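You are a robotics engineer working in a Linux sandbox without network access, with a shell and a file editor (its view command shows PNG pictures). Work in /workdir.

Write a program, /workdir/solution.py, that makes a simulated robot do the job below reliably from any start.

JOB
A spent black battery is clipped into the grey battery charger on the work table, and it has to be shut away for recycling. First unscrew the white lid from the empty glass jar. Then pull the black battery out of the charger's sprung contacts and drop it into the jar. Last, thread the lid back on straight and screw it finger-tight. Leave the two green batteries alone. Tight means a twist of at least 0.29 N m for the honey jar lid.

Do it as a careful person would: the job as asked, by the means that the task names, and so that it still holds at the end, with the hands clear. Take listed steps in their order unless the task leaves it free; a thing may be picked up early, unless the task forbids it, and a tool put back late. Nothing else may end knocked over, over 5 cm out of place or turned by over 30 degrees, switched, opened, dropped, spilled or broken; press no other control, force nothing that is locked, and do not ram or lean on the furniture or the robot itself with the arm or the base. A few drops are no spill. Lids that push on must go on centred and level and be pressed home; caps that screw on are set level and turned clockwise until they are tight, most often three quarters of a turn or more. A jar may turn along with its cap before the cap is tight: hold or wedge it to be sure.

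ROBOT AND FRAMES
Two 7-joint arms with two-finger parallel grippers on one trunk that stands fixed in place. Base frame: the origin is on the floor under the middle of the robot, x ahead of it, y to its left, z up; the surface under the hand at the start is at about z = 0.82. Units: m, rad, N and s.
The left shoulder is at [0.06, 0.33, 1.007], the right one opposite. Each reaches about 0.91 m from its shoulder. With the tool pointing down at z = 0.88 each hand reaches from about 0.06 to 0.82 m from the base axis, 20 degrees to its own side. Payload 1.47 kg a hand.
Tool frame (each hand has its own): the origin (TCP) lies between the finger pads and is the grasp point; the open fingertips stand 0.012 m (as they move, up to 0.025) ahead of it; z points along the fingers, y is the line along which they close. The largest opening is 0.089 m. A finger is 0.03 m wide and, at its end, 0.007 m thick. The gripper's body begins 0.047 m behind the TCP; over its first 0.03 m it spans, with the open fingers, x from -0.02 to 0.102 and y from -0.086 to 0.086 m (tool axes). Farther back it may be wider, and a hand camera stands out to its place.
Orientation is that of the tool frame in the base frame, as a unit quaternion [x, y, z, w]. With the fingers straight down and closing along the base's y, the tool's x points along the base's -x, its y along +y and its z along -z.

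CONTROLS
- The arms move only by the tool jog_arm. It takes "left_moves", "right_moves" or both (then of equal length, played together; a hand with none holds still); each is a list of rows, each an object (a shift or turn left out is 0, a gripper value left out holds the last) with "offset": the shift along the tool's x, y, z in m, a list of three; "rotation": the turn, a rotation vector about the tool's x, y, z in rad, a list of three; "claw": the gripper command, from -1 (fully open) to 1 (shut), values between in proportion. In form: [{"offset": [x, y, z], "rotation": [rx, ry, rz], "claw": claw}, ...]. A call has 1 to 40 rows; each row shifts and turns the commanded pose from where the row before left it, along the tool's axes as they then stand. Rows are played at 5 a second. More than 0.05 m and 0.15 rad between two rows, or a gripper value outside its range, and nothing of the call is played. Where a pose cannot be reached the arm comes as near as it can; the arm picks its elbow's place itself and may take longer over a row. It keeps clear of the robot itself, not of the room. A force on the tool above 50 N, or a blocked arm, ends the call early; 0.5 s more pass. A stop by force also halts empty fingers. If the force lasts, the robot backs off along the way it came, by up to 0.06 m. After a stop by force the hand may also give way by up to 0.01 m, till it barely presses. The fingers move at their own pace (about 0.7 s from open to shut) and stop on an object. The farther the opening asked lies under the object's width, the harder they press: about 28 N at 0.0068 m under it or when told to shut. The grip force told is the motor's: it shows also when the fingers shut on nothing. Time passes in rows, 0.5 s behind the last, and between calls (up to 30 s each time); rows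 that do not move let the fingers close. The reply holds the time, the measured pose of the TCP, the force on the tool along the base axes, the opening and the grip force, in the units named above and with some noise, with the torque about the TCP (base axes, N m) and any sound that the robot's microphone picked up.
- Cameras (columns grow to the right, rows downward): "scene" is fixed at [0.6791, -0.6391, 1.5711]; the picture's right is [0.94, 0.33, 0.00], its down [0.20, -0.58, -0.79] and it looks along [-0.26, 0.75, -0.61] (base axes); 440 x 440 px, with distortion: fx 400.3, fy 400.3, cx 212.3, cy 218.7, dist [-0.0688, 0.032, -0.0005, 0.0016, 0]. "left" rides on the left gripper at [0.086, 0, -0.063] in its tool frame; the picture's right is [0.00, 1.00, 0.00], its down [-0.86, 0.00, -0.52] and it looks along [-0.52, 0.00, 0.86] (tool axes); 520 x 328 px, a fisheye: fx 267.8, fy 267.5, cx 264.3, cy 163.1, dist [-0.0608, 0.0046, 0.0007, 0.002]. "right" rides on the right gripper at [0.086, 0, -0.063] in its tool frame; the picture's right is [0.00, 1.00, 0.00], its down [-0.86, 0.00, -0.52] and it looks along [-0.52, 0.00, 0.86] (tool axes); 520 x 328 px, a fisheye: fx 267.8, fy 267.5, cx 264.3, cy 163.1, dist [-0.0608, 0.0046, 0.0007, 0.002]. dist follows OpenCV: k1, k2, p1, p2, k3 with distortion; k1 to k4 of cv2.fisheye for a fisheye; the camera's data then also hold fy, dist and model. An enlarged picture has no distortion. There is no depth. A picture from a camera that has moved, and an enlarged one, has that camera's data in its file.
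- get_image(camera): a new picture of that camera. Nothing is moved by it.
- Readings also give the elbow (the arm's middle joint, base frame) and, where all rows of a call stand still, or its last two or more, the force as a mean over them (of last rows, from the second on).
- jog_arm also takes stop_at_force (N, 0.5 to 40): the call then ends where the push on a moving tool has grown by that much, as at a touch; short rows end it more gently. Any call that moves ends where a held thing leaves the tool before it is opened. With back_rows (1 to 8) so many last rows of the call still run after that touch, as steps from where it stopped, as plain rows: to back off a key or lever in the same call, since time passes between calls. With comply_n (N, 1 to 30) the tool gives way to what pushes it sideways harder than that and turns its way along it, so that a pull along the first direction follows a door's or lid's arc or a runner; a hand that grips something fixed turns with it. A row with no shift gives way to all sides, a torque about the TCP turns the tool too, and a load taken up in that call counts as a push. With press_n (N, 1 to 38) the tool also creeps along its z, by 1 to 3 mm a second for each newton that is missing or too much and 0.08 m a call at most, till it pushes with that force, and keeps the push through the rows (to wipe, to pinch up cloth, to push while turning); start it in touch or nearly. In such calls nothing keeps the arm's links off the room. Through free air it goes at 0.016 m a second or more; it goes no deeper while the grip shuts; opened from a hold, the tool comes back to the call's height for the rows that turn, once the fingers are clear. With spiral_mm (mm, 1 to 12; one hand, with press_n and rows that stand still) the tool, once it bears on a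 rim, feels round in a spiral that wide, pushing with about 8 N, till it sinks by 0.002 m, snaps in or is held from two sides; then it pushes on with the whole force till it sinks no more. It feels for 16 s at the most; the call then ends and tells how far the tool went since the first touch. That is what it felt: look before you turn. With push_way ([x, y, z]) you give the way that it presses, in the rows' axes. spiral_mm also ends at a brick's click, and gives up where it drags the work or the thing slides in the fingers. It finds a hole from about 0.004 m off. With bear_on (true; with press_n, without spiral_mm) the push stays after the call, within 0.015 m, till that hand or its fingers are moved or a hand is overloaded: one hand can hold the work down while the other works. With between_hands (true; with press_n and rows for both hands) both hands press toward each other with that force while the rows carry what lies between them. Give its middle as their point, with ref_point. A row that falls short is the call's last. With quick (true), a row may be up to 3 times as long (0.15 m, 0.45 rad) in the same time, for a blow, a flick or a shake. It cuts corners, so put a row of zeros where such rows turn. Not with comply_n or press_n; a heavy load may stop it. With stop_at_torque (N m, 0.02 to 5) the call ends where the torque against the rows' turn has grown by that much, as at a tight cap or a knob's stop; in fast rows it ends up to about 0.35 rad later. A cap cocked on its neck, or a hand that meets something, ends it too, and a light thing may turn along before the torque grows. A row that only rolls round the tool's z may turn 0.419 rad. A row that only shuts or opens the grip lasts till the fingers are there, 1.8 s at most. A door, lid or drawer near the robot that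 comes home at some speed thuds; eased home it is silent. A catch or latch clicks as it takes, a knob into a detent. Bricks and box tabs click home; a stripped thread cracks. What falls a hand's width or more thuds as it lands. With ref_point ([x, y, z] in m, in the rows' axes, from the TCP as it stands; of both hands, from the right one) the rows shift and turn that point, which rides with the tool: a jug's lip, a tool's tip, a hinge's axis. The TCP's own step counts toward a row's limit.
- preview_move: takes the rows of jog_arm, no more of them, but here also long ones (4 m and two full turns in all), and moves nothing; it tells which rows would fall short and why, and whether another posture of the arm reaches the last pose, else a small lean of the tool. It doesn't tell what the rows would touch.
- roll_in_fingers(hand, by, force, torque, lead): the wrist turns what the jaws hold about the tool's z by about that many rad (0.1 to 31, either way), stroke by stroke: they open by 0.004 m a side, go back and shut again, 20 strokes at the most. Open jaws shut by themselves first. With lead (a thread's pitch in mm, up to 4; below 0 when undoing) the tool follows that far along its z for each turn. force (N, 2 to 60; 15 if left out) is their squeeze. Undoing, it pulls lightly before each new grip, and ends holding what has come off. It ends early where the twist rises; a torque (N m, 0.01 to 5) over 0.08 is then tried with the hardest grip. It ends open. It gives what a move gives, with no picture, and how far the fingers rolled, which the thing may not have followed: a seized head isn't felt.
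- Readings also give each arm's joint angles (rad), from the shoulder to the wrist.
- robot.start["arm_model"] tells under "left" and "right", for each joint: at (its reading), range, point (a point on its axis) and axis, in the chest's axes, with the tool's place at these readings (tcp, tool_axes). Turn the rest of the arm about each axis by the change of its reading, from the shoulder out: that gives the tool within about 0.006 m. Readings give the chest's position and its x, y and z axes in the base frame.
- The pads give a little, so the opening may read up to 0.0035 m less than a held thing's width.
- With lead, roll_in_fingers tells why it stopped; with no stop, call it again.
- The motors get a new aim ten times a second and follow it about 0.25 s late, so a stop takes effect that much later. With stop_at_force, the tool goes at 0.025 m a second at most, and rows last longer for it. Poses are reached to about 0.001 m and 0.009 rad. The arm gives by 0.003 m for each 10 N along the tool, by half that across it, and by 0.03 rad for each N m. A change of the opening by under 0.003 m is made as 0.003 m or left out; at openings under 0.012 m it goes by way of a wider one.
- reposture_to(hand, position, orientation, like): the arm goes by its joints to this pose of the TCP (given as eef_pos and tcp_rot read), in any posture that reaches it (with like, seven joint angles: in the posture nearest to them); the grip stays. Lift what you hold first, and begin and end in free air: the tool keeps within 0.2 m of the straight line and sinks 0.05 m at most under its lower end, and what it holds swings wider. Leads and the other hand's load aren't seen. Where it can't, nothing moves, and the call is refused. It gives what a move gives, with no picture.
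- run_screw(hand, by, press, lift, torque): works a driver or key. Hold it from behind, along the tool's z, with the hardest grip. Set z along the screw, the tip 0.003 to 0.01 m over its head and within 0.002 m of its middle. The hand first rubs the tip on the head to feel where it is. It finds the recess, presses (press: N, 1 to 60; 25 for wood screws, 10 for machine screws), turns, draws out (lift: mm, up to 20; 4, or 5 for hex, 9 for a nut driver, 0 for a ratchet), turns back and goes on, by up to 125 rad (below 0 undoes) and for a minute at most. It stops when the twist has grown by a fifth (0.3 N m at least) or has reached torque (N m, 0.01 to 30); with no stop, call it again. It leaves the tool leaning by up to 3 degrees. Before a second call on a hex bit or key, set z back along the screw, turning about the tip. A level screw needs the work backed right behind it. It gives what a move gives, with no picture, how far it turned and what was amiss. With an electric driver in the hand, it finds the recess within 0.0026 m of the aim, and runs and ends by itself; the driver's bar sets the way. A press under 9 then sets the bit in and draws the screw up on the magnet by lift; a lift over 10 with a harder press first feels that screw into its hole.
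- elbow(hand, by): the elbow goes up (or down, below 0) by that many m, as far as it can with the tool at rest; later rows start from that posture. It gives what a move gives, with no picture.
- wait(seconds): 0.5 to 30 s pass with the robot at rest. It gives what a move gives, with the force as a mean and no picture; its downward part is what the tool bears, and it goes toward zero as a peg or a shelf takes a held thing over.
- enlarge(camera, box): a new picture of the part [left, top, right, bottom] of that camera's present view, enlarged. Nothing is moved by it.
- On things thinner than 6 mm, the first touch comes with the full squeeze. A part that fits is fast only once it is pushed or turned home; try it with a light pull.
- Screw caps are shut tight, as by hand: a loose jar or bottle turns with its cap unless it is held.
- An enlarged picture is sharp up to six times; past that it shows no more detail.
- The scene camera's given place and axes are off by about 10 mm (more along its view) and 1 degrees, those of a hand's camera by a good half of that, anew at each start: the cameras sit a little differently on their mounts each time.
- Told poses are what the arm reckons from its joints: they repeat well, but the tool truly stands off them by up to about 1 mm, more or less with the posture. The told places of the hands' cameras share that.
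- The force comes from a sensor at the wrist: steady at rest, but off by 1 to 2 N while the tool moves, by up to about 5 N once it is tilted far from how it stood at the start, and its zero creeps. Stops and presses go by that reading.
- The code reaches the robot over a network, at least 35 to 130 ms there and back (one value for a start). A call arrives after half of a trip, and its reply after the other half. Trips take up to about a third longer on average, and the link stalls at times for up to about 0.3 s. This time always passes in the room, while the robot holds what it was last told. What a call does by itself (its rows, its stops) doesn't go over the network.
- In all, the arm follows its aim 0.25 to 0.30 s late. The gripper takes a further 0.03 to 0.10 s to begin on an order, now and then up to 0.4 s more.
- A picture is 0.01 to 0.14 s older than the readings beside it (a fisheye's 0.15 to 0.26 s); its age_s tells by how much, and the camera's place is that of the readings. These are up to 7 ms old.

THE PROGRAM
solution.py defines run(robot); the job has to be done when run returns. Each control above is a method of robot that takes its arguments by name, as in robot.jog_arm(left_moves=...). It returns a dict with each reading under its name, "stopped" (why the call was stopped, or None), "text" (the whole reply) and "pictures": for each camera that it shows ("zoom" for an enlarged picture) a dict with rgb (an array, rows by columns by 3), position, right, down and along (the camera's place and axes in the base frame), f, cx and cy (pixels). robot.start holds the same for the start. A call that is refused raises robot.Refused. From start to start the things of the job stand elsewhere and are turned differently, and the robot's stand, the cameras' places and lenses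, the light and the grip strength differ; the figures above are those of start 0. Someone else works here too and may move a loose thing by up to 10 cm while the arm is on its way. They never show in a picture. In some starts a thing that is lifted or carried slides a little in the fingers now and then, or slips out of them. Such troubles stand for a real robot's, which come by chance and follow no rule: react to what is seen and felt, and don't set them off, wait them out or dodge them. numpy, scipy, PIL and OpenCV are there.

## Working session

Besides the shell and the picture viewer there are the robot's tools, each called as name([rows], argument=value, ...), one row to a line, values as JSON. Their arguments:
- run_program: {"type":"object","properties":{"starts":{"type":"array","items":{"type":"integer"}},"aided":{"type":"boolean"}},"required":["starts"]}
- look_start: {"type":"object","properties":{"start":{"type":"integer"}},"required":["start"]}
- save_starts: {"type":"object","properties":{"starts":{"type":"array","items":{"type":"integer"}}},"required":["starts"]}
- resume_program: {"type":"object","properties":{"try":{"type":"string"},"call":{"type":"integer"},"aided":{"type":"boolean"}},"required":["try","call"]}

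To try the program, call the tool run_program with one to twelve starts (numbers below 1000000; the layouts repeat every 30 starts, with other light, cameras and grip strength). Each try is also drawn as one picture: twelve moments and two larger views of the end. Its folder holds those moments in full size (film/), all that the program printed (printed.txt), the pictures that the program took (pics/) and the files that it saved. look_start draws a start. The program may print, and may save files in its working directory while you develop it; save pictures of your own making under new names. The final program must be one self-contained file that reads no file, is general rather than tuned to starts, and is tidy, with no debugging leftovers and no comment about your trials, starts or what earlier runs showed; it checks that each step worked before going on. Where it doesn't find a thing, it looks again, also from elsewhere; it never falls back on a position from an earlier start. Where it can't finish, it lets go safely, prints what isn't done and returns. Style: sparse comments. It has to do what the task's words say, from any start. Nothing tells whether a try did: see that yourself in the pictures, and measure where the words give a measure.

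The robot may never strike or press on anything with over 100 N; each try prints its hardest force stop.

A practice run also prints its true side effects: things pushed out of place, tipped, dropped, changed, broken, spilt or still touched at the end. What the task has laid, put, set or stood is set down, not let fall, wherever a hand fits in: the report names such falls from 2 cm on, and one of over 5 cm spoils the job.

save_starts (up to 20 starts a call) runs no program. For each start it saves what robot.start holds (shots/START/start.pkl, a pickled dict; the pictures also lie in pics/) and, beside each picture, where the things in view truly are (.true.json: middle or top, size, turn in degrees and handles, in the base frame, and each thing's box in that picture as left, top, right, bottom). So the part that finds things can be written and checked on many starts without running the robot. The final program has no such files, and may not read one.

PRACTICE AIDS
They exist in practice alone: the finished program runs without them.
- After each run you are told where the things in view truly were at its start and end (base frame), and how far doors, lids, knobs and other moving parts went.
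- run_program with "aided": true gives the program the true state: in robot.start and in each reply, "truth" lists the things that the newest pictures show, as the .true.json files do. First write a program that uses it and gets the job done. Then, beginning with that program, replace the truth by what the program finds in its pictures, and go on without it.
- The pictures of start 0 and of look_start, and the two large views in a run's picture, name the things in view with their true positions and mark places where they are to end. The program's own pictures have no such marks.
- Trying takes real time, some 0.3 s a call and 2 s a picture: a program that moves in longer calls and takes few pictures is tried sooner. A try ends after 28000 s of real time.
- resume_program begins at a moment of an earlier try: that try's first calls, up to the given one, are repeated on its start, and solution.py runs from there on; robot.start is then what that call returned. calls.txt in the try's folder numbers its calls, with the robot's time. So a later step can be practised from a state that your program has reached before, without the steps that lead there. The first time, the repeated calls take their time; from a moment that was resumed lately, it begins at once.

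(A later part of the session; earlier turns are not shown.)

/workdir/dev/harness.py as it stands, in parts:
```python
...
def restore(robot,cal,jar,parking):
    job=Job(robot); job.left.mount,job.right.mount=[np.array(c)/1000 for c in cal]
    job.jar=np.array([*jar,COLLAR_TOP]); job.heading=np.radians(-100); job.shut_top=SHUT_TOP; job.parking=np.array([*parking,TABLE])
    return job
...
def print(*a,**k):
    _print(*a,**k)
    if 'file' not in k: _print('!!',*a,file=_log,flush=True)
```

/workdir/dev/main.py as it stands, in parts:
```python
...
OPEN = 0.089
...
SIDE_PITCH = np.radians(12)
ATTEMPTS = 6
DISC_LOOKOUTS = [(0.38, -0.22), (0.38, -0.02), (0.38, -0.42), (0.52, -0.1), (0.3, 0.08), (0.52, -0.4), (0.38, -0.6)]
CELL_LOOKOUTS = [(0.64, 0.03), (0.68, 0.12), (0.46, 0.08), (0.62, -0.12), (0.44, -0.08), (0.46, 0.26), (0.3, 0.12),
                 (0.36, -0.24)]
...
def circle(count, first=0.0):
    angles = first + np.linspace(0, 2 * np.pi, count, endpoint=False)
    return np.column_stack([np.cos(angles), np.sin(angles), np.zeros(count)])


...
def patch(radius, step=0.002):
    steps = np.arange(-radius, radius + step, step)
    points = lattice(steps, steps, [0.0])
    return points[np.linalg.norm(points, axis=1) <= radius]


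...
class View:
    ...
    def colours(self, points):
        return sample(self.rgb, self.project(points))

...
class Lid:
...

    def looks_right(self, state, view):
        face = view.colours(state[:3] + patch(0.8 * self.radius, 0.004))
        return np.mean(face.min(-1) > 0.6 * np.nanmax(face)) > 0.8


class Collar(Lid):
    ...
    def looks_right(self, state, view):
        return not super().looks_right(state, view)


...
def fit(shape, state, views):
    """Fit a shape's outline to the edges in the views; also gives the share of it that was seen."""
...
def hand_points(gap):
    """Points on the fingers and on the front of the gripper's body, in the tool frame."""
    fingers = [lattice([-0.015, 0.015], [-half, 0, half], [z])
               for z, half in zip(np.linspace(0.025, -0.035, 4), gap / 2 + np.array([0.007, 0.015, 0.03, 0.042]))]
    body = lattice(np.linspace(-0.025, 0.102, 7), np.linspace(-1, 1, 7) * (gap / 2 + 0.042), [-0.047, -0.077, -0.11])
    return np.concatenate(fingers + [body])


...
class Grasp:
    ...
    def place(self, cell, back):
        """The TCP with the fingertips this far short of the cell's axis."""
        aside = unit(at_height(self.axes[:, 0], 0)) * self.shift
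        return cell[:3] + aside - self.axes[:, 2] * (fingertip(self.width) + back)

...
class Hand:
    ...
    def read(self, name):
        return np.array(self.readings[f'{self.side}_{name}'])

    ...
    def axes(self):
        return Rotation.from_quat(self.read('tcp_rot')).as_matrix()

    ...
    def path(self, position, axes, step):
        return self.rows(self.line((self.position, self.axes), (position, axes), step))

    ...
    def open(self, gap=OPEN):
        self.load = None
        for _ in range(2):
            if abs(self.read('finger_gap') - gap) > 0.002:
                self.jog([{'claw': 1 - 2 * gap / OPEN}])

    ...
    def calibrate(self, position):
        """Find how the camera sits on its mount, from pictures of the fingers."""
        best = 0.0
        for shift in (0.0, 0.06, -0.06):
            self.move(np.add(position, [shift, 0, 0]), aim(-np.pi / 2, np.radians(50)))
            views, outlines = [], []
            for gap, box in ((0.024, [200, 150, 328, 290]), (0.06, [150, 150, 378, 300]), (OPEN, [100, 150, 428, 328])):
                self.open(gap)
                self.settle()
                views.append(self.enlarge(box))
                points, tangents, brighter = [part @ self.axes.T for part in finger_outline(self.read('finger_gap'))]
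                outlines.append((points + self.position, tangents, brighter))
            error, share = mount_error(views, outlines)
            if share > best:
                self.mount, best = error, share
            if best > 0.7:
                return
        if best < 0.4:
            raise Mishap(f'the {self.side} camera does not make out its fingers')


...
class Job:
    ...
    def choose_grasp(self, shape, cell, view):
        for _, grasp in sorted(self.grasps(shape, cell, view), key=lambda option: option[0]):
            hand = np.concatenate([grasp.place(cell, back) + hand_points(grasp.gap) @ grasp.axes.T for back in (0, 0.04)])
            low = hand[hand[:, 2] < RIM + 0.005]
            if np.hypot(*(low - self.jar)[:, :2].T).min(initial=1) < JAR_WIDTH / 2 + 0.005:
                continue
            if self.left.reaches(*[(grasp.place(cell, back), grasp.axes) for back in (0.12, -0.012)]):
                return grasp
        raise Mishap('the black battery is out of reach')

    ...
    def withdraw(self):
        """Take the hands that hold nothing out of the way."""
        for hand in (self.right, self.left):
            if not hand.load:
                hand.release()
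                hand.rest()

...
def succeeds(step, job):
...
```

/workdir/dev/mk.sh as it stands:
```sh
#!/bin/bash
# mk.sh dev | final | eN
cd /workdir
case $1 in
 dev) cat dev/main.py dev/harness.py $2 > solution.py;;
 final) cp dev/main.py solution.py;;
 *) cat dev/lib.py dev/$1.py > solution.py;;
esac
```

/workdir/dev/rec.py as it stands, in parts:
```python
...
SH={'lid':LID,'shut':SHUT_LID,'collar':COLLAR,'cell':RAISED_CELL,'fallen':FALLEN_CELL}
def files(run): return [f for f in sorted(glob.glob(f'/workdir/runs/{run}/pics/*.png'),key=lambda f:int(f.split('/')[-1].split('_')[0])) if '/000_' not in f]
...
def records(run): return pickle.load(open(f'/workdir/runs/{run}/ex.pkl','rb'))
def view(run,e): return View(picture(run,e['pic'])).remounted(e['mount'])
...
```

run_program(starts=[132,136,137,138,139,140,141,142], aided=true)

```text
start 132: the program ran to its end; ended at 347 s after 326 calls; force stops 0; side effects: none; picture: runs/028_start132/film.png
truly, at the start (base frame, m): honey jar middle [0.348, -0.063, 0.874], turned -93.0 degrees; alkaline battery middle [0.715, 0.03, 0.853], turned 90.0 degrees; honey jar lid middle [0.348, -0.063, 0.924], turned -93.0 degrees; expired library card middle [0.5, 0.11, 0.82], turned -100.0 degrees; rechargeable battery middle [0.479, 0.0, 0.827], turned -91.0 degrees; rechargeable battery middle [0.524, 0.0, 0.827], turned -98.0 degrees; permit form middle [0.55, 0.26, 0.82], its own corners [[0.44, 0.327, 0.82], [0.45, 0.179, 0.82], [0.66, 0.194, 0.82], [0.649, 0.341, 0.82]], 100% lying open; expired pool card middle [0.61, 0.11, 0.82], turned -82.0 degrees; coloured pencil middle [0.583, -0.22, 0.824], turned 179.0 degrees; coloured pencil middle [0.583, -0.26, 0.824], turned 179.0 degrees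; card shredder power switch middle [0.74, 0.276, 1.012], slid to 0.0 (shut 0.0, open 0.012); coloured pencil middle [0.583, -0.3, 0.824], turned 178.0 degrees; battery tester test button middle [0.625, -0.11, 0.847], slid to -0.0 (shut 0.0, open 0.003); battery tester middle [0.62, -0.11, 0.838], turned -90.0 degrees
truly, at the end (base frame, m): honey jar middle [0.347, -0.063, 0.874], turned -93.0 degrees; alkaline battery middle [0.346, -0.066, 0.831], turned 171.0 degrees; mobile phone middle [0.58, -0.4, 0.824], turned -100.0 degrees; coin middle [0.522, -0.52, 0.821], turned -173.0 degrees; coloured pencil middle [0.583, -0.3, 0.824], turned 178.0 degrees; permit form middle [0.55, 0.26, 0.82], its own corners [[0.44, 0.327, 0.82], [0.45, 0.179, 0.82], [0.66, 0.194, 0.82], [0.649, 0.341, 0.82]], 100% lying open; honey jar lid middle [0.347, -0.063, 0.924], turned -79.0 degrees; coloured pencil middle [0.583, -0.26, 0.824], turned 179.0 degrees; coin middle [0.515, -0.579, 0.821], turned 120.0 degrees; coin middle [0.593, -0.519, 0.821], turned 28.0 degrees; coloured pencil middle [0.583, -0.22, 0.824], turned 179.0 degrees; card shredder power switch middle [0.74, 0.276, 1.012], slid to 0.0 (shut 0.0, open 0.012); coin middle [0.528, -0.63, 0.821], turned 53.0 degrees; coin middle [0.61, -0.561, 0.821], turned -39.0 degrees; expired library card middle [0.5, 0.11, 0.82], turned -100.0 degrees; coin middle [0.597, -0.63, 0.821], turned -106.0 degrees
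truly, parts that move: card shredder power switch slides from 0 (shut) to 12 (open) mm: 0 at the start, 0 to 0 on the way, 0 at the end; battery tester test button slides from 0 (shut) to 3 (open) mm: -0 at the start, -0 to -0 on the way, -0 at the end; copier lid turns from 0 (shut) to 88 (open) degrees: -0 at the start, -0 to -0 on the way, -0 at the end; test bay sprung contact slides from 0 (shut) to 5 (open) mm: -0 at the start, -0 to -0 on the way, -0 at the end; front charging bay sprung contact slides from 0 (shut) to 5 (open) mm: -0 at the start, -0 to -0 on the way, -0 at the end; back charging bay sprung contact slides from 0 (shut) to 5 (open) mm: -0 at the start, -0 to -0 on the way, -0 at the end; shredder bin slides from 0 (shut) to 100 (open) mm: 0 at the start, 0 to 0 on the way, 0 at the end; sharpener shavings drawer slides from 0 (shut) to 45 (open) mm: -0 at the start, -0 to -0 on the way, -0 at the end
The battery is shut in the jar.

start 136: the program ran to its end; ended at 349 s after 333 calls; force stops 0; side effects: none; picture: runs/028_start136/film.png
truly, at the start (base frame, m): honey jar middle [0.343, -0.122, 0.874], turned 46.0 degrees; alkaline battery middle [0.765, 0.08, 0.853], turned 90.0 degrees; honey jar lid middle [0.343, -0.122, 0.924], turned 46.0 degrees; rechargeable battery middle [0.529, 0.05, 0.827], turned -91.0 degrees; expired library card middle [0.55, 0.16, 0.82], turned -100.0 degrees; rechargeable battery middle [0.574, 0.05, 0.827], turned -98.0 degrees; coloured pencil middle [0.633, -0.17, 0.824], turned 179.0 degrees; coloured pencil middle [0.633, -0.21, 0.824], turned 179.0 degrees; coloured pencil middle [0.633, -0.25, 0.824], turned 178.0 degrees
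truly, at the end (base frame, m): honey jar middle [0.344, -0.122, 0.874], turned 47.0 degrees; alkaline battery middle [0.344, -0.117, 0.831], turned 79.0 degrees; honey jar lid middle [0.344, -0.122, 0.924], turned 96.0 degrees; coin middle [0.572, -0.47, 0.821], turned -173.0 degrees; coin middle [0.565, -0.529, 0.821], turned 120.0 degrees; permit form middle [0.6, 0.31, 0.82], its own corners [[0.49, 0.377, 0.82], [0.5, 0.229, 0.82], [0.71, 0.244, 0.82], [0.699, 0.391, 0.82]], 100% lying open; mobile phone middle [0.63, -0.35, 0.824], turned -100.0 degrees; coin middle [0.643, -0.469, 0.821], turned 28.0 degrees; coin middle [0.578, -0.58, 0.821], turned 53.0 degrees; expired library card middle [0.55, 0.16, 0.82], turned -100.0 degrees; coloured pencil middle [0.633, -0.25, 0.824], turned 178.0 degrees; coloured pencil middle [0.633, -0.21, 0.824], turned 179.0 degrees; coin middle [0.66, -0.511, 0.821], turned -39.0 degrees; card shredder power switch middle [0.79, 0.326, 1.012], slid to 0.0 (shut 0.0, open 0.012); coloured pencil middle [0.633, -0.17, 0.824], turned 179.0 degrees; coin middle [0.647, -0.58, 0.821], turned -106.0 degrees
truly, parts that move: card shredder power switch slides from 0 (shut) to 12 (open) mm: 0 at the start, 0 to 0 on the way, 0 at the end; battery tester test button slides from 0 (shut) to 3 (open) mm: -0 at the start, -0 to -0 on the way, -0 at the end; test bay sprung contact slides from 0 (shut) to 5 (open) mm: -0 at the start, -0 to -0 on the way, -0 at the end; front charging bay sprung contact slides from 0 (shut) to 5 (open) mm: -0 at the start, -0 to -0 on the way, -0 at the end; back charging bay sprung contact slides from 0 (shut) to 5 (open) mm: -0 at the start, -0 to -0 on the way, -0 at the end; shredder bin slides from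 0 (shut) to 100 (open) mm: 0 at the start, 0 to 0 on the way, 0 at the end; sharpener shavings drawer slides from 0 (shut) to 45 (open) mm: -0 at the start, -0 to -0 on the way, -0 at the end
The battery is shut in the jar.

start 137: the program ran to its end; ended at 367 s after 318 calls; force stops 0; side effects: none; picture: runs/028_start137/film.png
truly, at the start (base frame, m): honey jar middle [0.367, -0.063, 0.874], turned 163.0 degrees; alkaline battery middle [0.815, 0.08, 0.853], turned 90.0 degrees; honey jar lid middle [0.367, -0.063, 0.924], turned 163.0 degrees; rechargeable battery middle [0.579, 0.05, 0.827], turned -91.0 degrees; expired library card middle [0.6, 0.16, 0.82], turned -100.0 degrees; rechargeable battery middle [0.624, 0.05, 0.827], turned -98.0 degrees
truly, at the end (base frame, m): honey jar middle [0.366, -0.062, 0.874], turned 161.0 degrees; alkaline battery middle [0.368, -0.071, 0.831], turned -164.0 degrees; honey jar lid middle [0.366, -0.062, 0.924], turned 171.0 degrees; coin middle [0.622, -0.47, 0.821], turned -173.0 degrees; coin middle [0.615, -0.529, 0.821], turned 120.0 degrees; permit form middle [0.65, 0.31, 0.82], its own corners [[0.54, 0.377, 0.82], [0.55, 0.229, 0.82], [0.76, 0.244, 0.82], [0.749, 0.391, 0.82]], 100% lying open; mobile phone middle [0.68, -0.35, 0.824], turned -100.0 degrees; coin middle [0.628, -0.58, 0.821], turned 53.0 degrees; expired library card middle [0.6, 0.16, 0.82], turned -100.0 degrees; coin middle [0.693, -0.469, 0.821], turned 28.0 degrees; coloured pencil middle [0.683, -0.25, 0.824], turned 178.0 degrees
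truly, parts that move: test bay sprung contact slides from 0 (shut) to 5 (open) mm: -0 at the start, -0 to -0 on the way, -0 at the end; battery tester test button slides from 0 (shut) to 3 (open) mm: -0 at the start, -0 to -0 on the way, -0 at the end; front charging bay sprung contact slides from 0 (shut) to 5 (open) mm: -0 at the start, -0 to -0 on the way, -0 at the end; back charging bay sprung contact slides from 0 (shut) to 5 (open) mm: -0 at the start, -0 to -0 on the way, -0 at the end; card shredder power switch slides from 0 (shut) to 12 (open) mm: 0 at the start, 0 to 0 on the way, 0 at the end; shredder bin slides from 0 (shut) to 100 (open) mm: 0 at the start, 0 to 0 on the way, 0 at the end; sharpener shavings drawer slides from 0 (shut) to 45 (open) mm: -0 at the start, -0 to -0 on the way, -0 at the end
The battery is shut in the jar.

start 138: the program ran to its end; ended at 436 s after 389 calls; force stops 0; side effects: none; picture: runs/028_start138/film.png
truly, at the start (base frame, m): honey jar middle [0.534, -0.101, 0.874], turned 102.0 degrees; alkaline battery middle [0.765, 0.08, 0.853], turned 90.0 degrees; honey jar lid middle [0.534, -0.101, 0.924], turned 102.0 degrees; rechargeable battery middle [0.529, 0.05, 0.827], turned -91.0 degrees; expired library card middle [0.55, 0.16, 0.82], turned -100.0 degrees; rechargeable battery middle [0.574, 0.05, 0.827], turned -98.0 degrees; test bay sprung contact middle [0.635, -0.036, 0.851], slid to -0.0 (shut 0.0, open 0.005)
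truly, at the end (base frame, m): honey jar middle [0.534, -0.101, 0.874], turned 102.0 degrees; alkaline battery middle [0.545, -0.092, 0.848], turned -156.0 degrees; coin middle [0.572, -0.47, 0.821], turned -173.0 degrees; honey jar lid middle [0.534, -0.101, 0.924], turned 120.0 degrees; coin middle [0.565, -0.529, 0.821], turned 120.0 degrees; permit form middle [0.6, 0.31, 0.82], its own corners [[0.49, 0.377, 0.82], [0.5, 0.229, 0.82], [0.71, 0.244, 0.82], [0.699, 0.391, 0.82]], 100% lying open; mobile phone middle [0.63, -0.35, 0.824], turned -100.0 degrees; coin middle [0.643, -0.469, 0.821], turned 28.0 degrees; coin middle [0.578, -0.58, 0.821], turned 53.0 degrees; coloured pencil middle [0.633, -0.25, 0.824], turned 178.0 degrees; expired library card middle [0.55, 0.16, 0.82], turned -100.0 degrees; coloured pencil middle [0.633, -0.21, 0.824], turned 179.0 degrees; coin middle [0.66, -0.511, 0.821], turned -39.0 degrees; card shredder power switch middle [0.79, 0.326, 1.012], slid to 0.0 (shut 0.0, open 0.012); coloured pencil middle [0.633, -0.17, 0.824], turned 179.0 degrees; coin middle [0.647, -0.58, 0.821], turned -106.0 degrees
truly, parts that move: test bay sprung contact slides from 0 (shut) to 5 (open) mm: -0 at the start, -0 to -0 on the way, -0 at the end; card shredder power switch slides from 0 (shut) to 12 (open) mm: 0 at the start, 0 to 0 on the way, 0 at the end; battery tester test button slides from 0 (shut) to 3 (open) mm: -0 at the start, -0 to -0 on the way, -0 at the end; sharpener shavings drawer slides from 0 (shut) to 45 (open) mm: -0 at the start, -0 to -0 on the way, -0 at the end; front charging bay sprung contact slides from 0 (shut) to 5 (open) mm: -0 at the start, -0 to -0 on the way, -0 at the end; back charging bay sprung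 contact slides from 0 (shut) to 5 (open) mm: -0 at the start, -0 to -0 on the way, -0 at the end; shredder bin slides from 0 (shut) to 100 (open) mm: 0 at the start, 0 to 0 on the way, 0 at the end
Trouble: the left hand lost what it held
The battery is shut in the jar.

start 139: the program ran to its end; ended at 360 s after 341 calls; force stops 0; side effects: none; picture: runs/028_start139/film.png
truly, at the start (base frame, m): honey jar middle [0.241, -0.074, 0.874], turned 133.0 degrees; alkaline battery middle [0.715, 0.08, 0.853], turned 90.0 degrees; honey jar lid middle [0.241, -0.074, 0.924], turned 133.0 degrees; rechargeable battery middle [0.479, 0.05, 0.827], turned -91.0 degrees; expired library card middle [0.5, 0.16, 0.82], turned -100.0 degrees; rechargeable battery middle [0.524, 0.05, 0.827], turned -98.0 degrees; test bay sprung contact middle [0.585, -0.036, 0.851], slid to -0.0 (shut 0.0, open 0.005); permit form middle [0.55, 0.31, 0.82], its own corners [[0.44, 0.377, 0.82], [0.45, 0.229, 0.82], [0.66, 0.244, 0.82], [0.649, 0.391, 0.82]], 100% lying open; expired pool card middle [0.61, 0.16, 0.82], turned -82.0 degrees; coloured pencil middle [0.583, -0.17, 0.824], turned 179.0 degrees; coloured pencil middle [0.583, -0.21, 0.824], turned 179.0 degrees
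truly, at the end (base frame, m): honey jar middle [0.241, -0.074, 0.874], turned 132.0 degrees; alkaline battery middle [0.241, -0.069, 0.831], turned 77.0 degrees; coin middle [0.522, -0.47, 0.821], turned -173.0 degrees; permit form middle [0.55, 0.31, 0.82], its own corners [[0.44, 0.377, 0.82], [0.45, 0.229, 0.82], [0.66, 0.244, 0.82], [0.649, 0.391, 0.82]], 100% lying open; mobile phone middle [0.58, -0.35, 0.824], turned -100.0 degrees; coin middle [0.515, -0.529, 0.821], turned 120.0 degrees; coin middle [0.593, -0.469, 0.821], turned 28.0 degrees; coloured pencil middle [0.583, -0.25, 0.824], turned 178.0 degrees; honey jar lid middle [0.241, -0.074, 0.924], turned 160.0 degrees; card shredder power switch middle [0.74, 0.326, 1.012], slid to 0.0 (shut 0.0, open 0.012); coin middle [0.528, -0.58, 0.821], turned 53.0 degrees; expired library card middle [0.5, 0.16, 0.82], turned -100.0 degrees; coin middle [0.61, -0.511, 0.821], turned -39.0 degrees; coloured pencil middle [0.583, -0.21, 0.824], turned 179.0 degrees; coloured pencil middle [0.583, -0.17, 0.824], turned 179.0 degrees; coin middle [0.597, -0.58, 0.821], turned -106.0 degrees
truly, parts that move: test bay sprung contact slides from 0 (shut) to 5 (open) mm: -0 at the start, -0 to -0 on the way, -0 at the end; card shredder power switch slides from 0 (shut) to 12 (open) mm: 0 at the start, 0 to 0 on the way, 0 at the end; battery tester test button slides from 0 (shut) to 3 (open) mm: -0 at the start, -0 to -0 on the way, -0 at the end; front charging bay sprung contact slides from 0 (shut) to 5 (open) mm: -0 at the start, -0 to -0 on the way, -0 at the end; back charging bay sprung contact slides from 0 (shut) to 5 (open) mm: -0 at the start, -0 to -0 on the way, -0 at the end; shredder bin slides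 from 0 (shut) to 100 (open) mm: 0 at the start, 0 to 0 on the way, 0 at the end; sharpener shavings drawer slides from 0 (shut) to 45 (open) mm: -0 at the start, -0 to -0 on the way, -0 at the end
The battery is shut in the jar.

start 140: the program ran to its end; ended at 508 s after 614 calls; force stops 0; side effects: none; picture: runs/028_start140/film.png
truly, at the start (base frame, m): honey jar middle [0.291, 0.066, 0.874], turned 33.0 degrees; alkaline battery middle [0.715, 0.13, 0.853], turned 90.0 degrees; honey jar lid middle [0.291, 0.066, 0.924], turned 33.0 degrees; rechargeable battery middle [0.479, 0.1, 0.827], turned -91.0 degrees; expired library card middle [0.5, 0.21, 0.82], turned -100.0 degrees; rechargeable battery middle [0.524, 0.1, 0.827], turned -98.0 degrees; coloured pencil middle [0.583, -0.12, 0.824], turned 179.0 degrees; battery tester test button middle [0.625, -0.01, 0.847], slid to -0.0 (shut 0.0, open 0.003); coloured pencil middle [0.583, -0.16, 0.824], turned 179.0 degrees; battery tester middle [0.62, -0.01, 0.838], turned -90.0 degrees; permit form middle [0.55, 0.36, 0.82], its own corners [[0.44, 0.427, 0.82], [0.45, 0.279, 0.82], [0.66, 0.294, 0.82], [0.649, 0.441, 0.82]], 100% lying open; expired pool card middle [0.61, 0.21, 0.82], turned -82.0 degrees; coloured pencil middle [0.583, -0.2, 0.824], turned 178.0 degrees
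truly, at the end (base frame, m): honey jar middle [0.29, 0.066, 0.874], turned 32.0 degrees; alkaline battery middle [0.29, 0.053, 0.848], turned 99.0 degrees; coin middle [0.522, -0.42, 0.821], turned -173.0 degrees; coin middle [0.515, -0.479, 0.821], turned 120.0 degrees; permit form middle [0.55, 0.36, 0.82], its own corners [[0.44, 0.427, 0.82], [0.45, 0.279, 0.82], [0.66, 0.294, 0.82], [0.649, 0.441, 0.82]], 100% lying open; coin middle [0.528, -0.53, 0.821], turned 53.0 degrees; mobile phone middle [0.58, -0.3, 0.824], turned -100.0 degrees; expired library card middle [0.5, 0.21, 0.82], turned -100.0 degrees; coin middle [0.593, -0.419, 0.821], turned 28.0 degrees; card shredder power switch middle [0.74, 0.376, 1.012], slid to 0.0 (shut 0.0, open 0.012); coin middle [0.61, -0.461, 0.821], turned -39.0 degrees; coin middle [0.597, -0.53, 0.821], turned -106.0 degrees; coloured pencil middle [0.583, -0.2, 0.824], turned 178.0 degrees; tea mug middle [0.541, -0.634, 0.866], turned 120.0 degrees; honey jar lid middle [0.36, -0.081, 0.827], turned -54.0 degrees; rechargeable battery middle [0.479, 0.1, 0.827], turned -91.0 degrees
truly, parts that move: battery tester test button slides from 0 (shut) to 3 (open) mm: -0 at the start, -0 to -0 on the way, -0 at the end; card shredder power switch slides from 0 (shut) to 12 (open) mm: 0 at the start, 0 to 0 on the way, 0 at the end; test bay sprung contact slides from 0 (shut) to 5 (open) mm: -0 at the start, -0 to -0 on the way, -0 at the end; front charging bay sprung contact slides from 0 (shut) to 5 (open) mm: -0 at the start, -0 to -0 on the way, -0 at the end; back charging bay sprung contact slides from 0 (shut) to 5 (open) mm: -0 at the start, -0 to -0 on the way, -0 at the end; sharpener shavings drawer slides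 from 0 (shut) to 45 (open) mm: -0 at the start, -0 to -0 on the way, -0 at the end; shredder bin slides from 0 (shut) to 100 (open) mm: 0 at the start, 0 to 0 on the way, 0 at the end
Trouble: the jar was not found
Trouble: the jar was not found
Trouble: the jar was not found
Trouble: the jar was not found
Trouble: the jar was not found
Trouble: the jar was not found
Not done: screwing the lid on

start 141: the program ran to its end; ended at 436 s after 387 calls; force stops 0; side effects: none; picture: runs/028_start141/film.png
truly, at the start (base frame, m): honey jar middle [0.336, 0.067, 0.874], turned 10.0 degrees; alkaline battery middle [0.815, 0.13, 0.853], turned 90.0 degrees; honey jar lid middle [0.336, 0.067, 0.924], turned 10.0 degrees; expired library card middle [0.6, 0.21, 0.82], turned -100.0 degrees; rechargeable battery middle [0.579, 0.1, 0.827], turned -91.0 degrees; permit form middle [0.65, 0.36, 0.82], its own corners [[0.54, 0.427, 0.82], [0.55, 0.279, 0.82], [0.76, 0.294, 0.82], [0.749, 0.441, 0.82]], 100% lying open
truly, at the end (base frame, m): honey jar middle [0.334, 0.066, 0.874], turned 7.0 degrees; alkaline battery middle [0.33, 0.072, 0.831], turned 73.0 degrees; honey jar lid middle [0.334, 0.066, 0.924], turned 23.0 degrees; coin middle [0.622, -0.42, 0.821], turned -173.0 degrees; coin middle [0.615, -0.479, 0.821], turned 120.0 degrees; permit form middle [0.65, 0.36, 0.82], its own corners [[0.54, 0.427, 0.82], [0.55, 0.279, 0.82], [0.76, 0.294, 0.82], [0.749, 0.441, 0.82]], 100% lying open; expired library card middle [0.6, 0.21, 0.82], turned -100.0 degrees; coin middle [0.628, -0.53, 0.821], turned 53.0 degrees; mobile phone middle [0.68, -0.3, 0.824], turned -100.0 degrees; coin middle [0.693, -0.419, 0.821],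 turned 28.0 degrees
truly, parts that move: test bay sprung contact slides from 0 (shut) to 5 (open) mm: -0 at the start, -0 to -0 on the way, -0 at the end; battery tester test button slides from 0 (shut) to 3 (open) mm: -0 at the start, -0 to -0 on the way, -0 at the end; front charging bay sprung contact slides from 0 (shut) to 5 (open) mm: -0 at the start, -0 to -0 on the way, -0 at the end; sharpener shavings drawer slides from 0 (shut) to 45 (open) mm: -0 at the start, -0 to -0 on the way, -0 at the end; back charging bay sprung contact slides from 0 (shut) to 5 (open) mm: -0 at the start, -0 to -0 on the way, -0 at the end; card shredder power switch slides from 0 (shut) to 12 (open) mm: 0 at the start, 0 to 0 on the way, 0 at the end; shredder bin slides from 0 (shut) to 100 (open) mm: 0 at the start, 0 to 0 on the way, 0 at the end
The battery is shut in the jar.

start 142: the program ran to its end; ended at 364 s after 333 calls; force stops 0; side effects: none; picture: runs/028_start142/film.png
truly, at the start (base frame, m): honey jar middle [0.456, -0.192, 0.874], turned 159.0 degrees; alkaline battery middle [0.765, 0.08, 0.853], turned 90.0 degrees; honey jar lid middle [0.456, -0.192, 0.924], turned 159.0 degrees
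truly, at the end (base frame, m): honey jar middle [0.455, -0.193, 0.874], turned 156.0 degrees; alkaline battery middle [0.463, -0.189, 0.831], turned 100.0 degrees; honey jar lid middle [0.455, -0.193, 0.924], turned -152.0 degrees; coin middle [0.572, -0.47, 0.821], turned -173.0 degrees; coin middle [0.565, -0.529, 0.821], turned 120.0 degrees; permit form middle [0.6, 0.31, 0.82], its own corners [[0.49, 0.377, 0.82], [0.5, 0.229, 0.82], [0.71, 0.244, 0.82], [0.699, 0.391, 0.82]], 100% lying open; mobile phone middle [0.63, -0.35, 0.824], turned -100.0 degrees; coin middle [0.643, -0.469, 0.821], turned 28.0 degrees; coin middle [0.578, -0.58, 0.821], turned 53.0 degrees; coloured pencil middle [0.633, -0.25, 0.824], turned 178.0 degrees; expired library card middle [0.55, 0.16, 0.82], turned -100.0 degrees; coloured pencil middle [0.633, -0.21, 0.824], turned 179.0 degrees; coin middle [0.66, -0.511, 0.821], turned -39.0 degrees; card shredder power switch middle [0.79, 0.326, 1.012], slid to 0.0 (shut 0.0, open 0.012); coloured pencil middle [0.633, -0.17, 0.824], turned 179.0 degrees; coin middle [0.647, -0.58, 0.821], turned -106.0 degrees
truly, parts that move: card shredder power switch slides from 0 (shut) to 12 (open) mm: 0 at the start, 0 to 0 on the way, 0 at the end; battery tester test button slides from 0 (shut) to 3 (open) mm: -0 at the start, -0 to -0 on the way, -0 at the end; test bay sprung contact slides from 0 (shut) to 5 (open) mm: -0 at the start, -0 to -0 on the way, -0 at the end; front charging bay sprung contact slides from 0 (shut) to 5 (open) mm: -0 at the start, -0 to -0 on the way, -0 at the end; back charging bay sprung contact slides from 0 (shut) to 5 (open) mm: -0 at the start, -0 to -0 on the way, -0 at the end; shredder bin slides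 from 0 (shut) to 100 (open) mm: 0 at the start, 0 to 0 on the way, 0 at the end; sharpener shavings drawer slides from 0 (shut) to 45 (open) mm: -0 at the start, -0 to -0 on the way, -0 at the end
The battery is shut in the jar.
```

```bash
cd /workdir && grep -nE "SEE collar|INJAR|!!" runs/028_start140/log.txt | cut -c1-130 | sed -n 1,40p; cat dev/rec.py
```

```text
143:     SEE collar r pic27 [0.2893 0.0667 0.9124] share 0.88 err[-0.7 0.7 0.0] tilt0
182:     SEE collar r pic39 [0.2890 0.0678 0.9116] share 0.91 err[-1.0 1.8 -0.8] tilt0
185:     SEE collar r pic41 [0.2889 0.0678 0.9117] share 0.89 err[-1.1 1.8 -0.7] tilt0
188:     SEE collar r pic43 [0.2889 0.0679 0.9116] share 0.87 err[-1.1 1.9 -0.8] tilt0
191:     SEE collar r pic45 [0.2888 0.0681 0.9114] share 0.75 err[-1.2 2.1 -1.0] tilt0
199:     SEE collar l pic47 [0.2896 0.0658 0.9141] share 0.96 err[-0.4 -0.2 1.7] tilt0
200:     INJAR 0.192
205:     SEE collar r pic49 [0.2891 0.0676 0.9118] share 0.00 err[-0.9 1.6 -0.6] tilt0
206:     SEE collar r pic50 [0.5305 -0.0202 0.9121] share 0.25 err[240.5 -86.2 -0.3] tilt0
209:     SEE collar r pic52 [0.5506 -0.0568 0.9082] share 0.24 err[260.6 -122.8 -4.2] tilt0
210:     SEE collar r pic53 [0.5061 -0.2919 0.9133] share 0.18 err[216.1 -357.9 0.9] tilt0
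211:     SEE collar r pic54 [0.5482 -0.2995 0.9052] share 0.11 err[258.2 -365.5 -7.2] tilt0
214:     SEE collar r pic56 [0.2886 0.0675 0.9122] share 0.00 err[-1.4 1.5 -0.2] tilt0
215:     SEE collar r pic57 [0.5526 -0.0286 0.9051] share 0.20 err[262.6 -94.6 -7.3] tilt0
216:     SEE collar r pic58 [0.4606 0.1020 0.9255] share 0.18 err[170.6 36.0 13.1] tilt0
217:     SEE collar r pic59 [0.5510 -0.0206 0.9068] share 0.20 err[261.0 -86.6 -5.6] tilt0
220:     SEE collar r pic61 [0.1967 -0.4094 0.9208] share 0.21 err[-93.3 -475.4 8.4] tilt0
221:     SEE collar r pic62 [0.5143 -0.3481 0.9174] share 0.16 err[224.3 -414.1 5.0] tilt0
222:     SEE collar r pic63 [0.5448 -0.3493 0.9126] share 0.12 err[254.8 -415.3 0.2] tilt0
225:     SEE collar r pic65 [0.2868 0.0689 0.9112] share 0.64 err[-3.2 2.9 -1.2] tilt0
226:     SEE collar r pic66 [0.5754 -0.0540 0.9129] share 0.17 err[285.4 -120.0 0.5] tilt0
227:     SEE collar r pic67 [0.7484 0.0755 0.8996] share 0.19 err[458.4 9.5 -12.8] tilt0
230:     SEE collar r pic69 [0.2890 0.0671 0.9123] share 0.00 err[-1.0 1.1 -0.1] tilt0
233:     SEE collar r pic71 [0.2888 0.0668 0.9126] share 0.94 err[-1.2 0.8 0.2] tilt0
236:     SEE collar r pic73 [0.2891 0.0675 0.9122] share 0.00 err[-0.9 1.5 -0.2] tilt0
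239:     SEE collar r pic75 [0.5518 -0.3408 0.9143] share 0.18 err[261.8 -406.8 1.9] tilt0
240:     SEE collar r pic76 [0.5799 -0.3450 0.9130] share 0.16 err[289.9 -411.0 0.6] tilt0
241:     SEE collar r pic77 [0.5835 -0.1013 0.8987] share 0.22 err[293.5 -167.3 -13.7] tilt0
244:     SEE collar r pic79 [0.1966 -0.4870 0.9209] share 0.28 err[-93.4 -553.0 8.5] tilt0
245:     SEE collar r pic80 [0.5321 -0.6546 0.9274] share 0.26 err[242.1 -720.6 15.0] tilt0
246:!! Trouble: the jar was not found
250:     SEE collar r pic82 [0.2889 0.0674 0.9123] share 0.00 err[-1.1 1.4 -0.1] tilt0
251:     SEE collar r pic83 [0.5333 -0.0200 0.9089] share 0.21 err[243.3 -86.0 -3.5] tilt0
254:     SEE collar r pic85 [0.5531 -0.0535 0.9053] share 0.27 err[263.1 -119.5 -7.1] tilt0
255:     SEE collar r pic86 [0.5518 -0.3014 0.8989] share 0.16 err[261.8 -367.4 -13.5] tilt0
258:     SEE collar r pic88 [0.2888 0.0676 0.9121] share 0.00 err[-1.2 1.6 -0.3] tilt0
259:     SEE collar r pic89 [0.5526 -0.0285 0.9054] share 0.13 err[262.6 -94.5 -7.0] tilt0
260:     SEE collar r pic90 [0.4609 0.1026 0.9254] share 0.16 err[170.9 36.6 13.0] tilt0
261:     SEE collar r pic91 [0.5513 -0.0207 0.9068] share 0.18 err[261.3 -86.7 -5.6] tilt0
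264:     SEE collar r pic93 [0.1927 -0.4082 0.9149] share 0.21 err[-97.3 -474.2 2.5] tilt0
import pickle,glob,json,numpy as np,cv2
from main import *
SH={'lid':LID,'shut':SHUT_LID,'collar':COLLAR,'cell':RAISED_CELL,'fallen':FALLEN_CELL}
def files(run): return [f for f in sorted(glob.glob(f'/workdir/runs/{run}/pics/*.png'),key=lambda f:int(f.split('/')[-1].split('_')[0])) if '/000_' not in f]
def picture(run,n):
    f=files(run)[n-1]; d=json.load(open(f[:-4]+'.json')); d['rgb']=cv2.imread(f)[:,:,::-1]; return d
def records(run): return pickle.load(open(f'/workdir/runs/{run}/ex.pkl','rb'))
def view(run,e): return View(picture(run,e['pic'])).remounted(e['mount'])
def draw(run,e,state=None,size=480):
    p=picture(run,e['pic']); v=View(p).remounted(e['mount']); im=p['rgb'][:,:,::-1].copy()
    for u in v.project(SH[e['name']].outline(e['state'] if state is None else state,v)[0]): cv2.circle(im,tuple(np.round(u*8).astype(int)),10,(0,0,255),-1,shift=3)
    cv2.putText(im,f"{run[4:]} {e['pic']} {e['name']} {e['share']:.2f}",(4,18),0,0.6,(0,255,255),2)
    return cv2.resize(im,(size*im.shape[1]//im.shape[0],size),interpolation=cv2.INTER_AREA)
def sheet(ims,cols=4):
    rows=[np.hstack(ims[i:i+cols]) for i in range(0,len(ims),cols)]; W=max(r.shape[1] for r in rows)
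    cv2.imwrite('/workdir/dev/v.png',np.vstack([np.pad(r,((0,0),(0,W-r.shape[1]),(0,0))) for r in rows]))
if __name__=='__main__':
    import sys; ims=[]
    for a in sys.argv[1:]:
        run,ns=a.split(':'); R={e['pic']:e for e in records(run)}
        for n in map(int,ns.split(',')):
            if n in R: ims.append(draw(run,R[n]))
            else: im=picture(run,n)['rgb'][:,:,::-1]; ims.append(cv2.resize(im,(480*im.shape[1]//im.shape[0],480)))
    sheet(ims)
```

```bash
cd /workdir/dev && python rec.py 028_start140:39,49,71,73
```

```text
(no output)
```

View /workdir/dev/v.png

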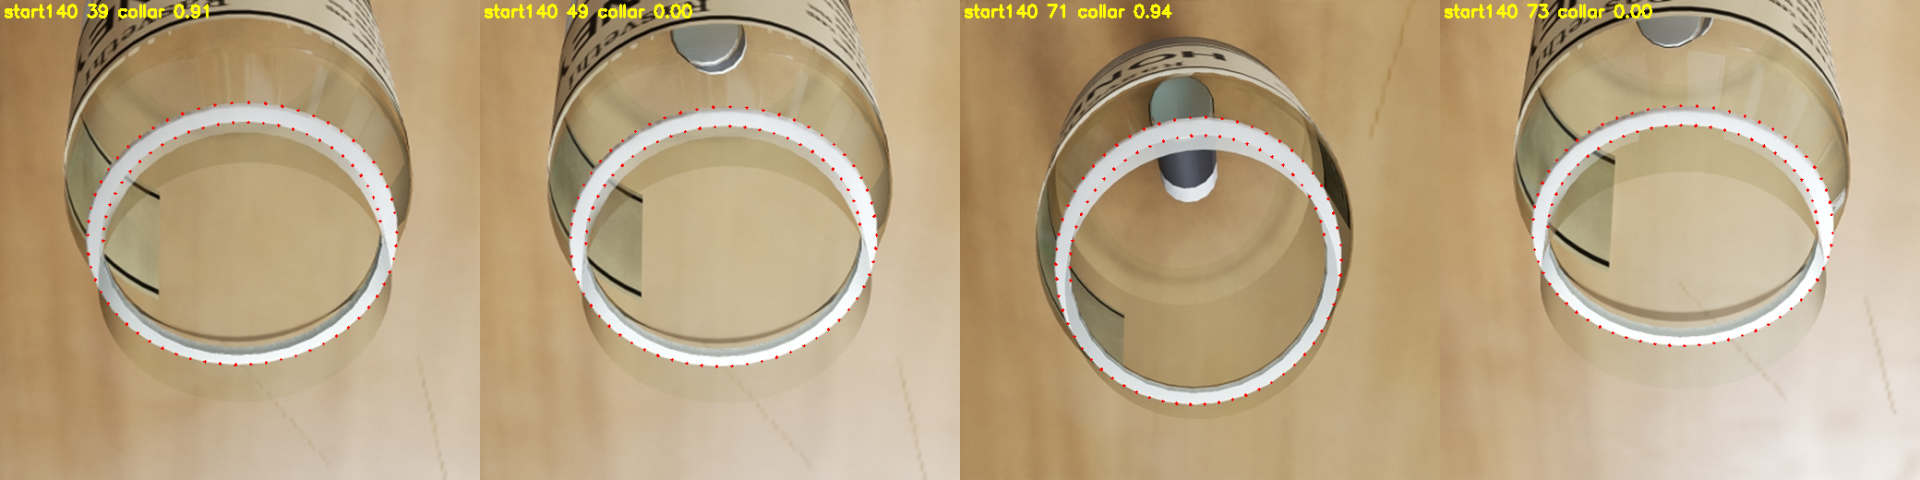

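```bash
cd /workdir/dev && cat > t16.py <<'E'
from rec import *
import os,collections
out=collections.defaultdict(list)
for d in sorted(glob.glob('/workdir/runs/02[2-8]_start*')):
    run=d.split('/')[-1]
    if not os.path.exists(d+'/ex.pkl'): continue
    fs=files(run)
    if run[:3] in('024','025','026'): continue
    for e in records(run):
        if e['name'] not in('lid','shut','collar') or not e['truth']: continue
        c=np.array(e['truth']['centre'])+[0,0,0.0384 if e['name']=='collar' else 0.007]
        if np.linalg.norm(c-e['state'][:3])>0.006 or e['pic']>len(fs): continue
        v=view(run,e); s=e['state'][:3]
        face=v.colours(s+patch(0.8*0.0296,0.004)); ring=v.colours(s+circle(60)*0.0281)
        old=np.mean(face.min(-1)>0.6*np.nanmax(face))
        r=np.nanpercentile(ring.min(-1),75)
        out[e['name']].append((np.nanmedian(face.min(-1))/r,np.nanpercentile(face.min(-1),25)/r,old,e['share'],run,e['pic']))
for k,v in out.items():
    a=np.array([x[:3] for x in v]); print(k,len(v))
    print(np.percentile(a,[0,1,5,50,95,99,100],axis=0).round(2).T)
    v.sort(key=lambda x:x[0]*(-1 if k=='collar' else 1)); print([(round(float(x[0]),2),x[4][4:],x[5]) for x in v[:6]])
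E
python t16.py
```

```text
shut 173
[[0.83 0.88 0.91 0.95 0.98 0.99 1.  ]
 [0.78 0.85 0.88 0.94 0.97 0.99 1.  ]
 [0.93 1.   1.   1.   1.   1.   1.  ]]
[(0.83, 'start139', 22), (0.87, 'start122', 76), (0.89, 'start122', 18), (0.9, 'start139', 18), (0.9, 'start139', 20), (0.9, 'start125', 93)]
collar 375
[[0.16 0.24 0.26 0.37 0.59 0.6  0.63]
 [0.13 0.16 0.2  0.31 0.54 0.55 0.57]
 [0.   0.   0.   0.07 0.83 0.84 0.87]]
[(0.63, 'start140', 45), (0.61, 'start140', 237), (0.61, 'start125', 35), (0.61, 'start140', 105), (0.6, 'start140', 177), (0.6, 'start140', 170)]
lid 59
[[0.87 0.89 0.91 0.95 0.98 1.01 1.03]
 [0.78 0.79 0.86 0.93 0.97 0.98 0.98]
 [0.81 0.83 1.   1.   1.   1.   1.  ]]
[(0.87, 'start119', 71), (0.91, 'start120', 74), (0.91, 'start119', 69), (0.91, 'start125', 89), (0.91, 'start132', 96), (0.92, 'start129', 75)]
```

```bash
cd /workdir && python - <<'E'
p='dev/main.py'; s=open(p).read()
def rep(a,b,n=1):
    global s
    assert s.count(a)==n,(a,s.count(a))
    s=s.replace(a,b)
rep('''    def looks_right(self, state, view):
        face = view.colours(state[:3] + patch(0.8 * self.radius, 0.004))
        return np.mean(face.min(-1) > 0.6 * np.nanmax(face)) > 0.8
''','''    def face(self, state, view):
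        return np.nan_to_num(view.colours(state[:3] + patch(0.8 * self.radius, 0.004)))

    def hollow(self, state, view):
        edge = np.nan_to_num(view.colours(state[:3] + circle(60) * 0.95 * self.radius))
        return np.median(self.face(state, view).min(-1)) < 0.74 * np.percentile(edge.min(-1), 75)

    def looks_right(self, state, view):
        face = self.face(state, view)
        return np.mean(face.min(-1) > 0.6 * face.max()) > 0.6 and not self.hollow(state, view)
''')
rep('''        return not super().looks_right(state, view)
''','''        return self.hollow(state, view)
''')
rep('''            for gap, box in ((0.024, [200, 150, 328, 290]), (0.06, [150, 150, 378, 300]), (OPEN, [100, 150, 428, 328])):
''','''            for gap, box in FINGER_BOXES:
''')
rep('''ATTEMPTS = 6
''','''ATTEMPTS = 6
FINGER_BOXES = [(0.024, [200, 150, 328, 290]), (0.06, [150, 150, 378, 300]), (OPEN, [100, 150, 428, 328])]
''')
rep('''            hand = np.concatenate([grasp.place(cell, back) + hand_points(grasp.gap) @ grasp.axes.T for back in (0, 0.04)])
''','''            points = hand_points(grasp.gap) @ grasp.axes.T
            hand = np.concatenate([grasp.place(cell, back) + points for back in (0, 0.04)])
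''')
open(p,'w').write(s)
E
cd dev && cat > t17.py <<'E'
from rec import *
import os,collections
n=collections.Counter()
for d in sorted(glob.glob('/workdir/runs/02[2378]_start*')):
    run=d.split('/')[-1]
    if not os.path.exists(d+'/ex.pkl'): continue
    fs=files(run)
    for e in records(run):
        if e['name'] not in('lid','shut','collar') or not e['truth'] or e['pic']>len(fs): continue
        c=np.array(e['truth']['centre'])+[0,0,0.0384 if e['name']=='collar' else 0.007]
        true=np.linalg.norm(c-e['state'][:3])<0.006
        if not true and e['share']<0.35 and e['share']>0: continue
        v=view(run,e); ok=SH[e['name']].looks_right(e['state'],v)
        sh=fit(SH[e['name']],e['state'],[v])[1] if not true and ok else 0
        n[e['name'],bool(true),bool(ok)]+=1
        if not true and sh>0.45: print('false',run,e['pic'],e['name'],round(sh,2),(e['state'][:3]-c).round(3))
print(sorted(n.items()))
E
python t17.py; grep -n "" ../runs/027_start132/calls.txt | sed -n '236,250p' | cut -c1-140; grep CAL ../runs/027_start132/log.txt; cat x_slip.py | head -30
```

```text
false 022_start125 27 shut 0.51 [-0.001 -0.017 -0.009]
false 022_start127 8 shut 0.74 [ 0.     0.003 -0.006]
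false 022_start128 8 shut 0.6 [ 0.015 -0.073  0.004]
false 022_start128 9 shut 0.53 [ 0.016 -0.076 -0.006]
false 028_start140 10 shut 0.51 [ 0.016 -0.067 -0.005]
[(('collar', False, False), 1), (('collar', True, True), 375), (('lid', True, True), 59), (('shut', False, False), 141), (('shut', False, True), 15), (('shut', True, True), 173)]
236:236 243.6 s jog_arm
237:237 243.6 s preview_move
238:238 246.4 s jog_arm
239:239 247.5 s wait
240:240 247.6 s get_image
241:241 247.7 s enlarge
242:242 247.8 s preview_move
243:243 248.6 s jog_arm
244:244 249.7 s wait
245:245 249.8 s get_image
246:246 249.8 s enlarge
247:247 249.9 s preview_move
248:248 252.9 s jog_arm
249:249 254.0 s wait
250:250 254.1 s get_image
     CAL [0.2 0.7 -4.8 -1.8 -0.4 5.6] 0.87
     CAL [3.2 1.5 1.8 8.0 -0.3 -4.9] 0.88

def run(robot):
    job=Job(robot); l=job.left
    l.load=CELL_WIDTH
    goal=np.array([0.56,l.position[1],CARRY]); ax=l.axes
    try:
        for i in range(30):
            r=l.call('jog_arm',left_moves=l.rows([(l.position+0.012*unit(goal-l.position),ax)]))
            if apart(l.position,goal)<0.012 or r['stopped']: break
    except Mishap as m: print(m)
    print(r['text'][:400])
```

```bash
cd /workdir && grep -E " 2(17|19)\.[0-9] s" runs/027_start132/calls.txt; cat > dev/x_132.py <<'E'

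def run(robot):
    job=restore(robot,([0.2,0.7,-4.8,-1.8,-0.4,5.6],[3.2,1.5,1.8,8.0,-0.3,-4.9]),(0.3478,-0.0612),(0.3607,-0.2122))
    job.cell=np.array([0.6743,0.052,0.826,1.597]); job.brought=True
    job.withdraw()
    print([succeeds(s,job) for s in (job.move_cell,job.close_jar,job.let_go)])
E
bash dev/mk.sh dev dev/x_132.py
```

```text
211 217.8 s jog_arm
212 219.4 s jog_arm
213 219.9 s jog_arm
```

resume_program(try="027_start132", call=212, aided=true)

```text
start 132: the program ran to its end; ended at 467 s after 244 calls; force stops 0; side effects: none; picture: runs/029_start132/film.png
truly, at the start (base frame, m): honey jar middle [0.348, -0.063, 0.874], turned -93.0 degrees; alkaline battery middle [0.715, 0.03, 0.853], turned 90.0 degrees; honey jar lid middle [0.348, -0.063, 0.924], turned -93.0 degrees; expired library card middle [0.5, 0.11, 0.82], turned -100.0 degrees; rechargeable battery middle [0.479, 0.0, 0.827], turned -91.0 degrees; rechargeable battery middle [0.524, 0.0, 0.827], turned -98.0 degrees; permit form middle [0.55, 0.26, 0.82], its own corners [[0.44, 0.327, 0.82], [0.45, 0.179, 0.82], [0.66, 0.194, 0.82], [0.649, 0.341, 0.82]], 100% lying open; expired pool card middle [0.61, 0.11, 0.82], turned -82.0 degrees; coloured pencil middle [0.583, -0.22, 0.824], turned 179.0 degrees; coloured pencil middle [0.583, -0.26, 0.824], turned 179.0 degrees; card shredder power switch middle [0.74, 0.276, 1.012], slid to 0.0 (shut 0.0, open 0.012); coloured pencil middle [0.583, -0.3, 0.824], turned 178.0 degrees; battery tester test button middle [0.625, -0.11, 0.847], slid to -0.0 (shut 0.0, open 0.003); battery tester middle [0.62, -0.11, 0.838], turned -90.0 degrees
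truly, at the end (base frame, m): honey jar middle [0.347, -0.063, 0.874], turned -93.0 degrees; alkaline battery middle [0.344, -0.062, 0.831], turned 143.0 degrees; mobile phone middle [0.58, -0.4, 0.824], turned -100.0 degrees; coin middle [0.522, -0.52, 0.821], turned -173.0 degrees; coloured pencil middle [0.583, -0.3, 0.824], turned 178.0 degrees; permit form middle [0.55, 0.26, 0.82], its own corners [[0.44, 0.327, 0.82], [0.45, 0.179, 0.82], [0.66, 0.194, 0.82], [0.649, 0.341, 0.82]], 100% lying open; honey jar lid middle [0.347, -0.063, 0.924], turned -81.0 degrees; coloured pencil middle [0.583, -0.26, 0.824], turned 179.0 degrees; coin middle [0.515, -0.579, 0.821], turned 120.0 degrees; coin middle [0.593, -0.519, 0.821], turned 28.0 degrees; coloured pencil middle [0.583, -0.22, 0.824], turned 179.0 degrees; card shredder power switch middle [0.74, 0.276, 1.012], slid to 0.0 (shut 0.0, open 0.012); coin middle [0.528, -0.63, 0.821], turned 53.0 degrees; coin middle [0.61, -0.561, 0.821], turned -39.0 degrees; expired library card middle [0.5, 0.11, 0.82], turned -100.0 degrees; coin middle [0.597, -0.63, 0.821], turned -106.0 degrees
truly, parts that move: card shredder power switch slides from 0 (shut) to 12 (open) mm: 0 at the start, 0 to 0 on the way, 0 at the end; battery tester test button slides from 0 (shut) to 3 (open) mm: -0 at the start, -0 to -0 on the way, -0 at the end; copier lid turns from 0 (shut) to 88 (open) degrees: -0 at the start, -0 to -0 on the way, -0 at the end; shredder bin slides from 0 (shut) to 100 (open) mm: 0 at the start, 0 to 0 on the way, 0 at the end; sharpener shavings drawer slides from 0 (shut) to 45 (open) mm: -0 at the start, -0 to -0 on the way, -0 at the end; test bay sprung contact slides from 0 (shut) to 5 (open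) mm: -0 at the start, -0 to -0 on the way, -0 at the end; front charging bay sprung contact slides from 0 (shut) to 5 (open) mm: -0 at the start, -0 to -0 on the way, -0 at the end; back charging bay sprung contact slides from 0 (shut) to 5 (open) mm: -0 at the start, -0 to -0 on the way, -0 at the end
[True, True, True]
```

```bash
cd /workdir && bash dev/mk.sh final && awk 'length>120{print FILENAME": "FNR": "length}' solution.py; grep -nE "truth|open\(['\"]|pickle" solution.py; md5sum solution.py
```

```text
solution.py: 567: 121
588c2e4da6e392d7a0efcbaa2ef9b20b  solution.py
```

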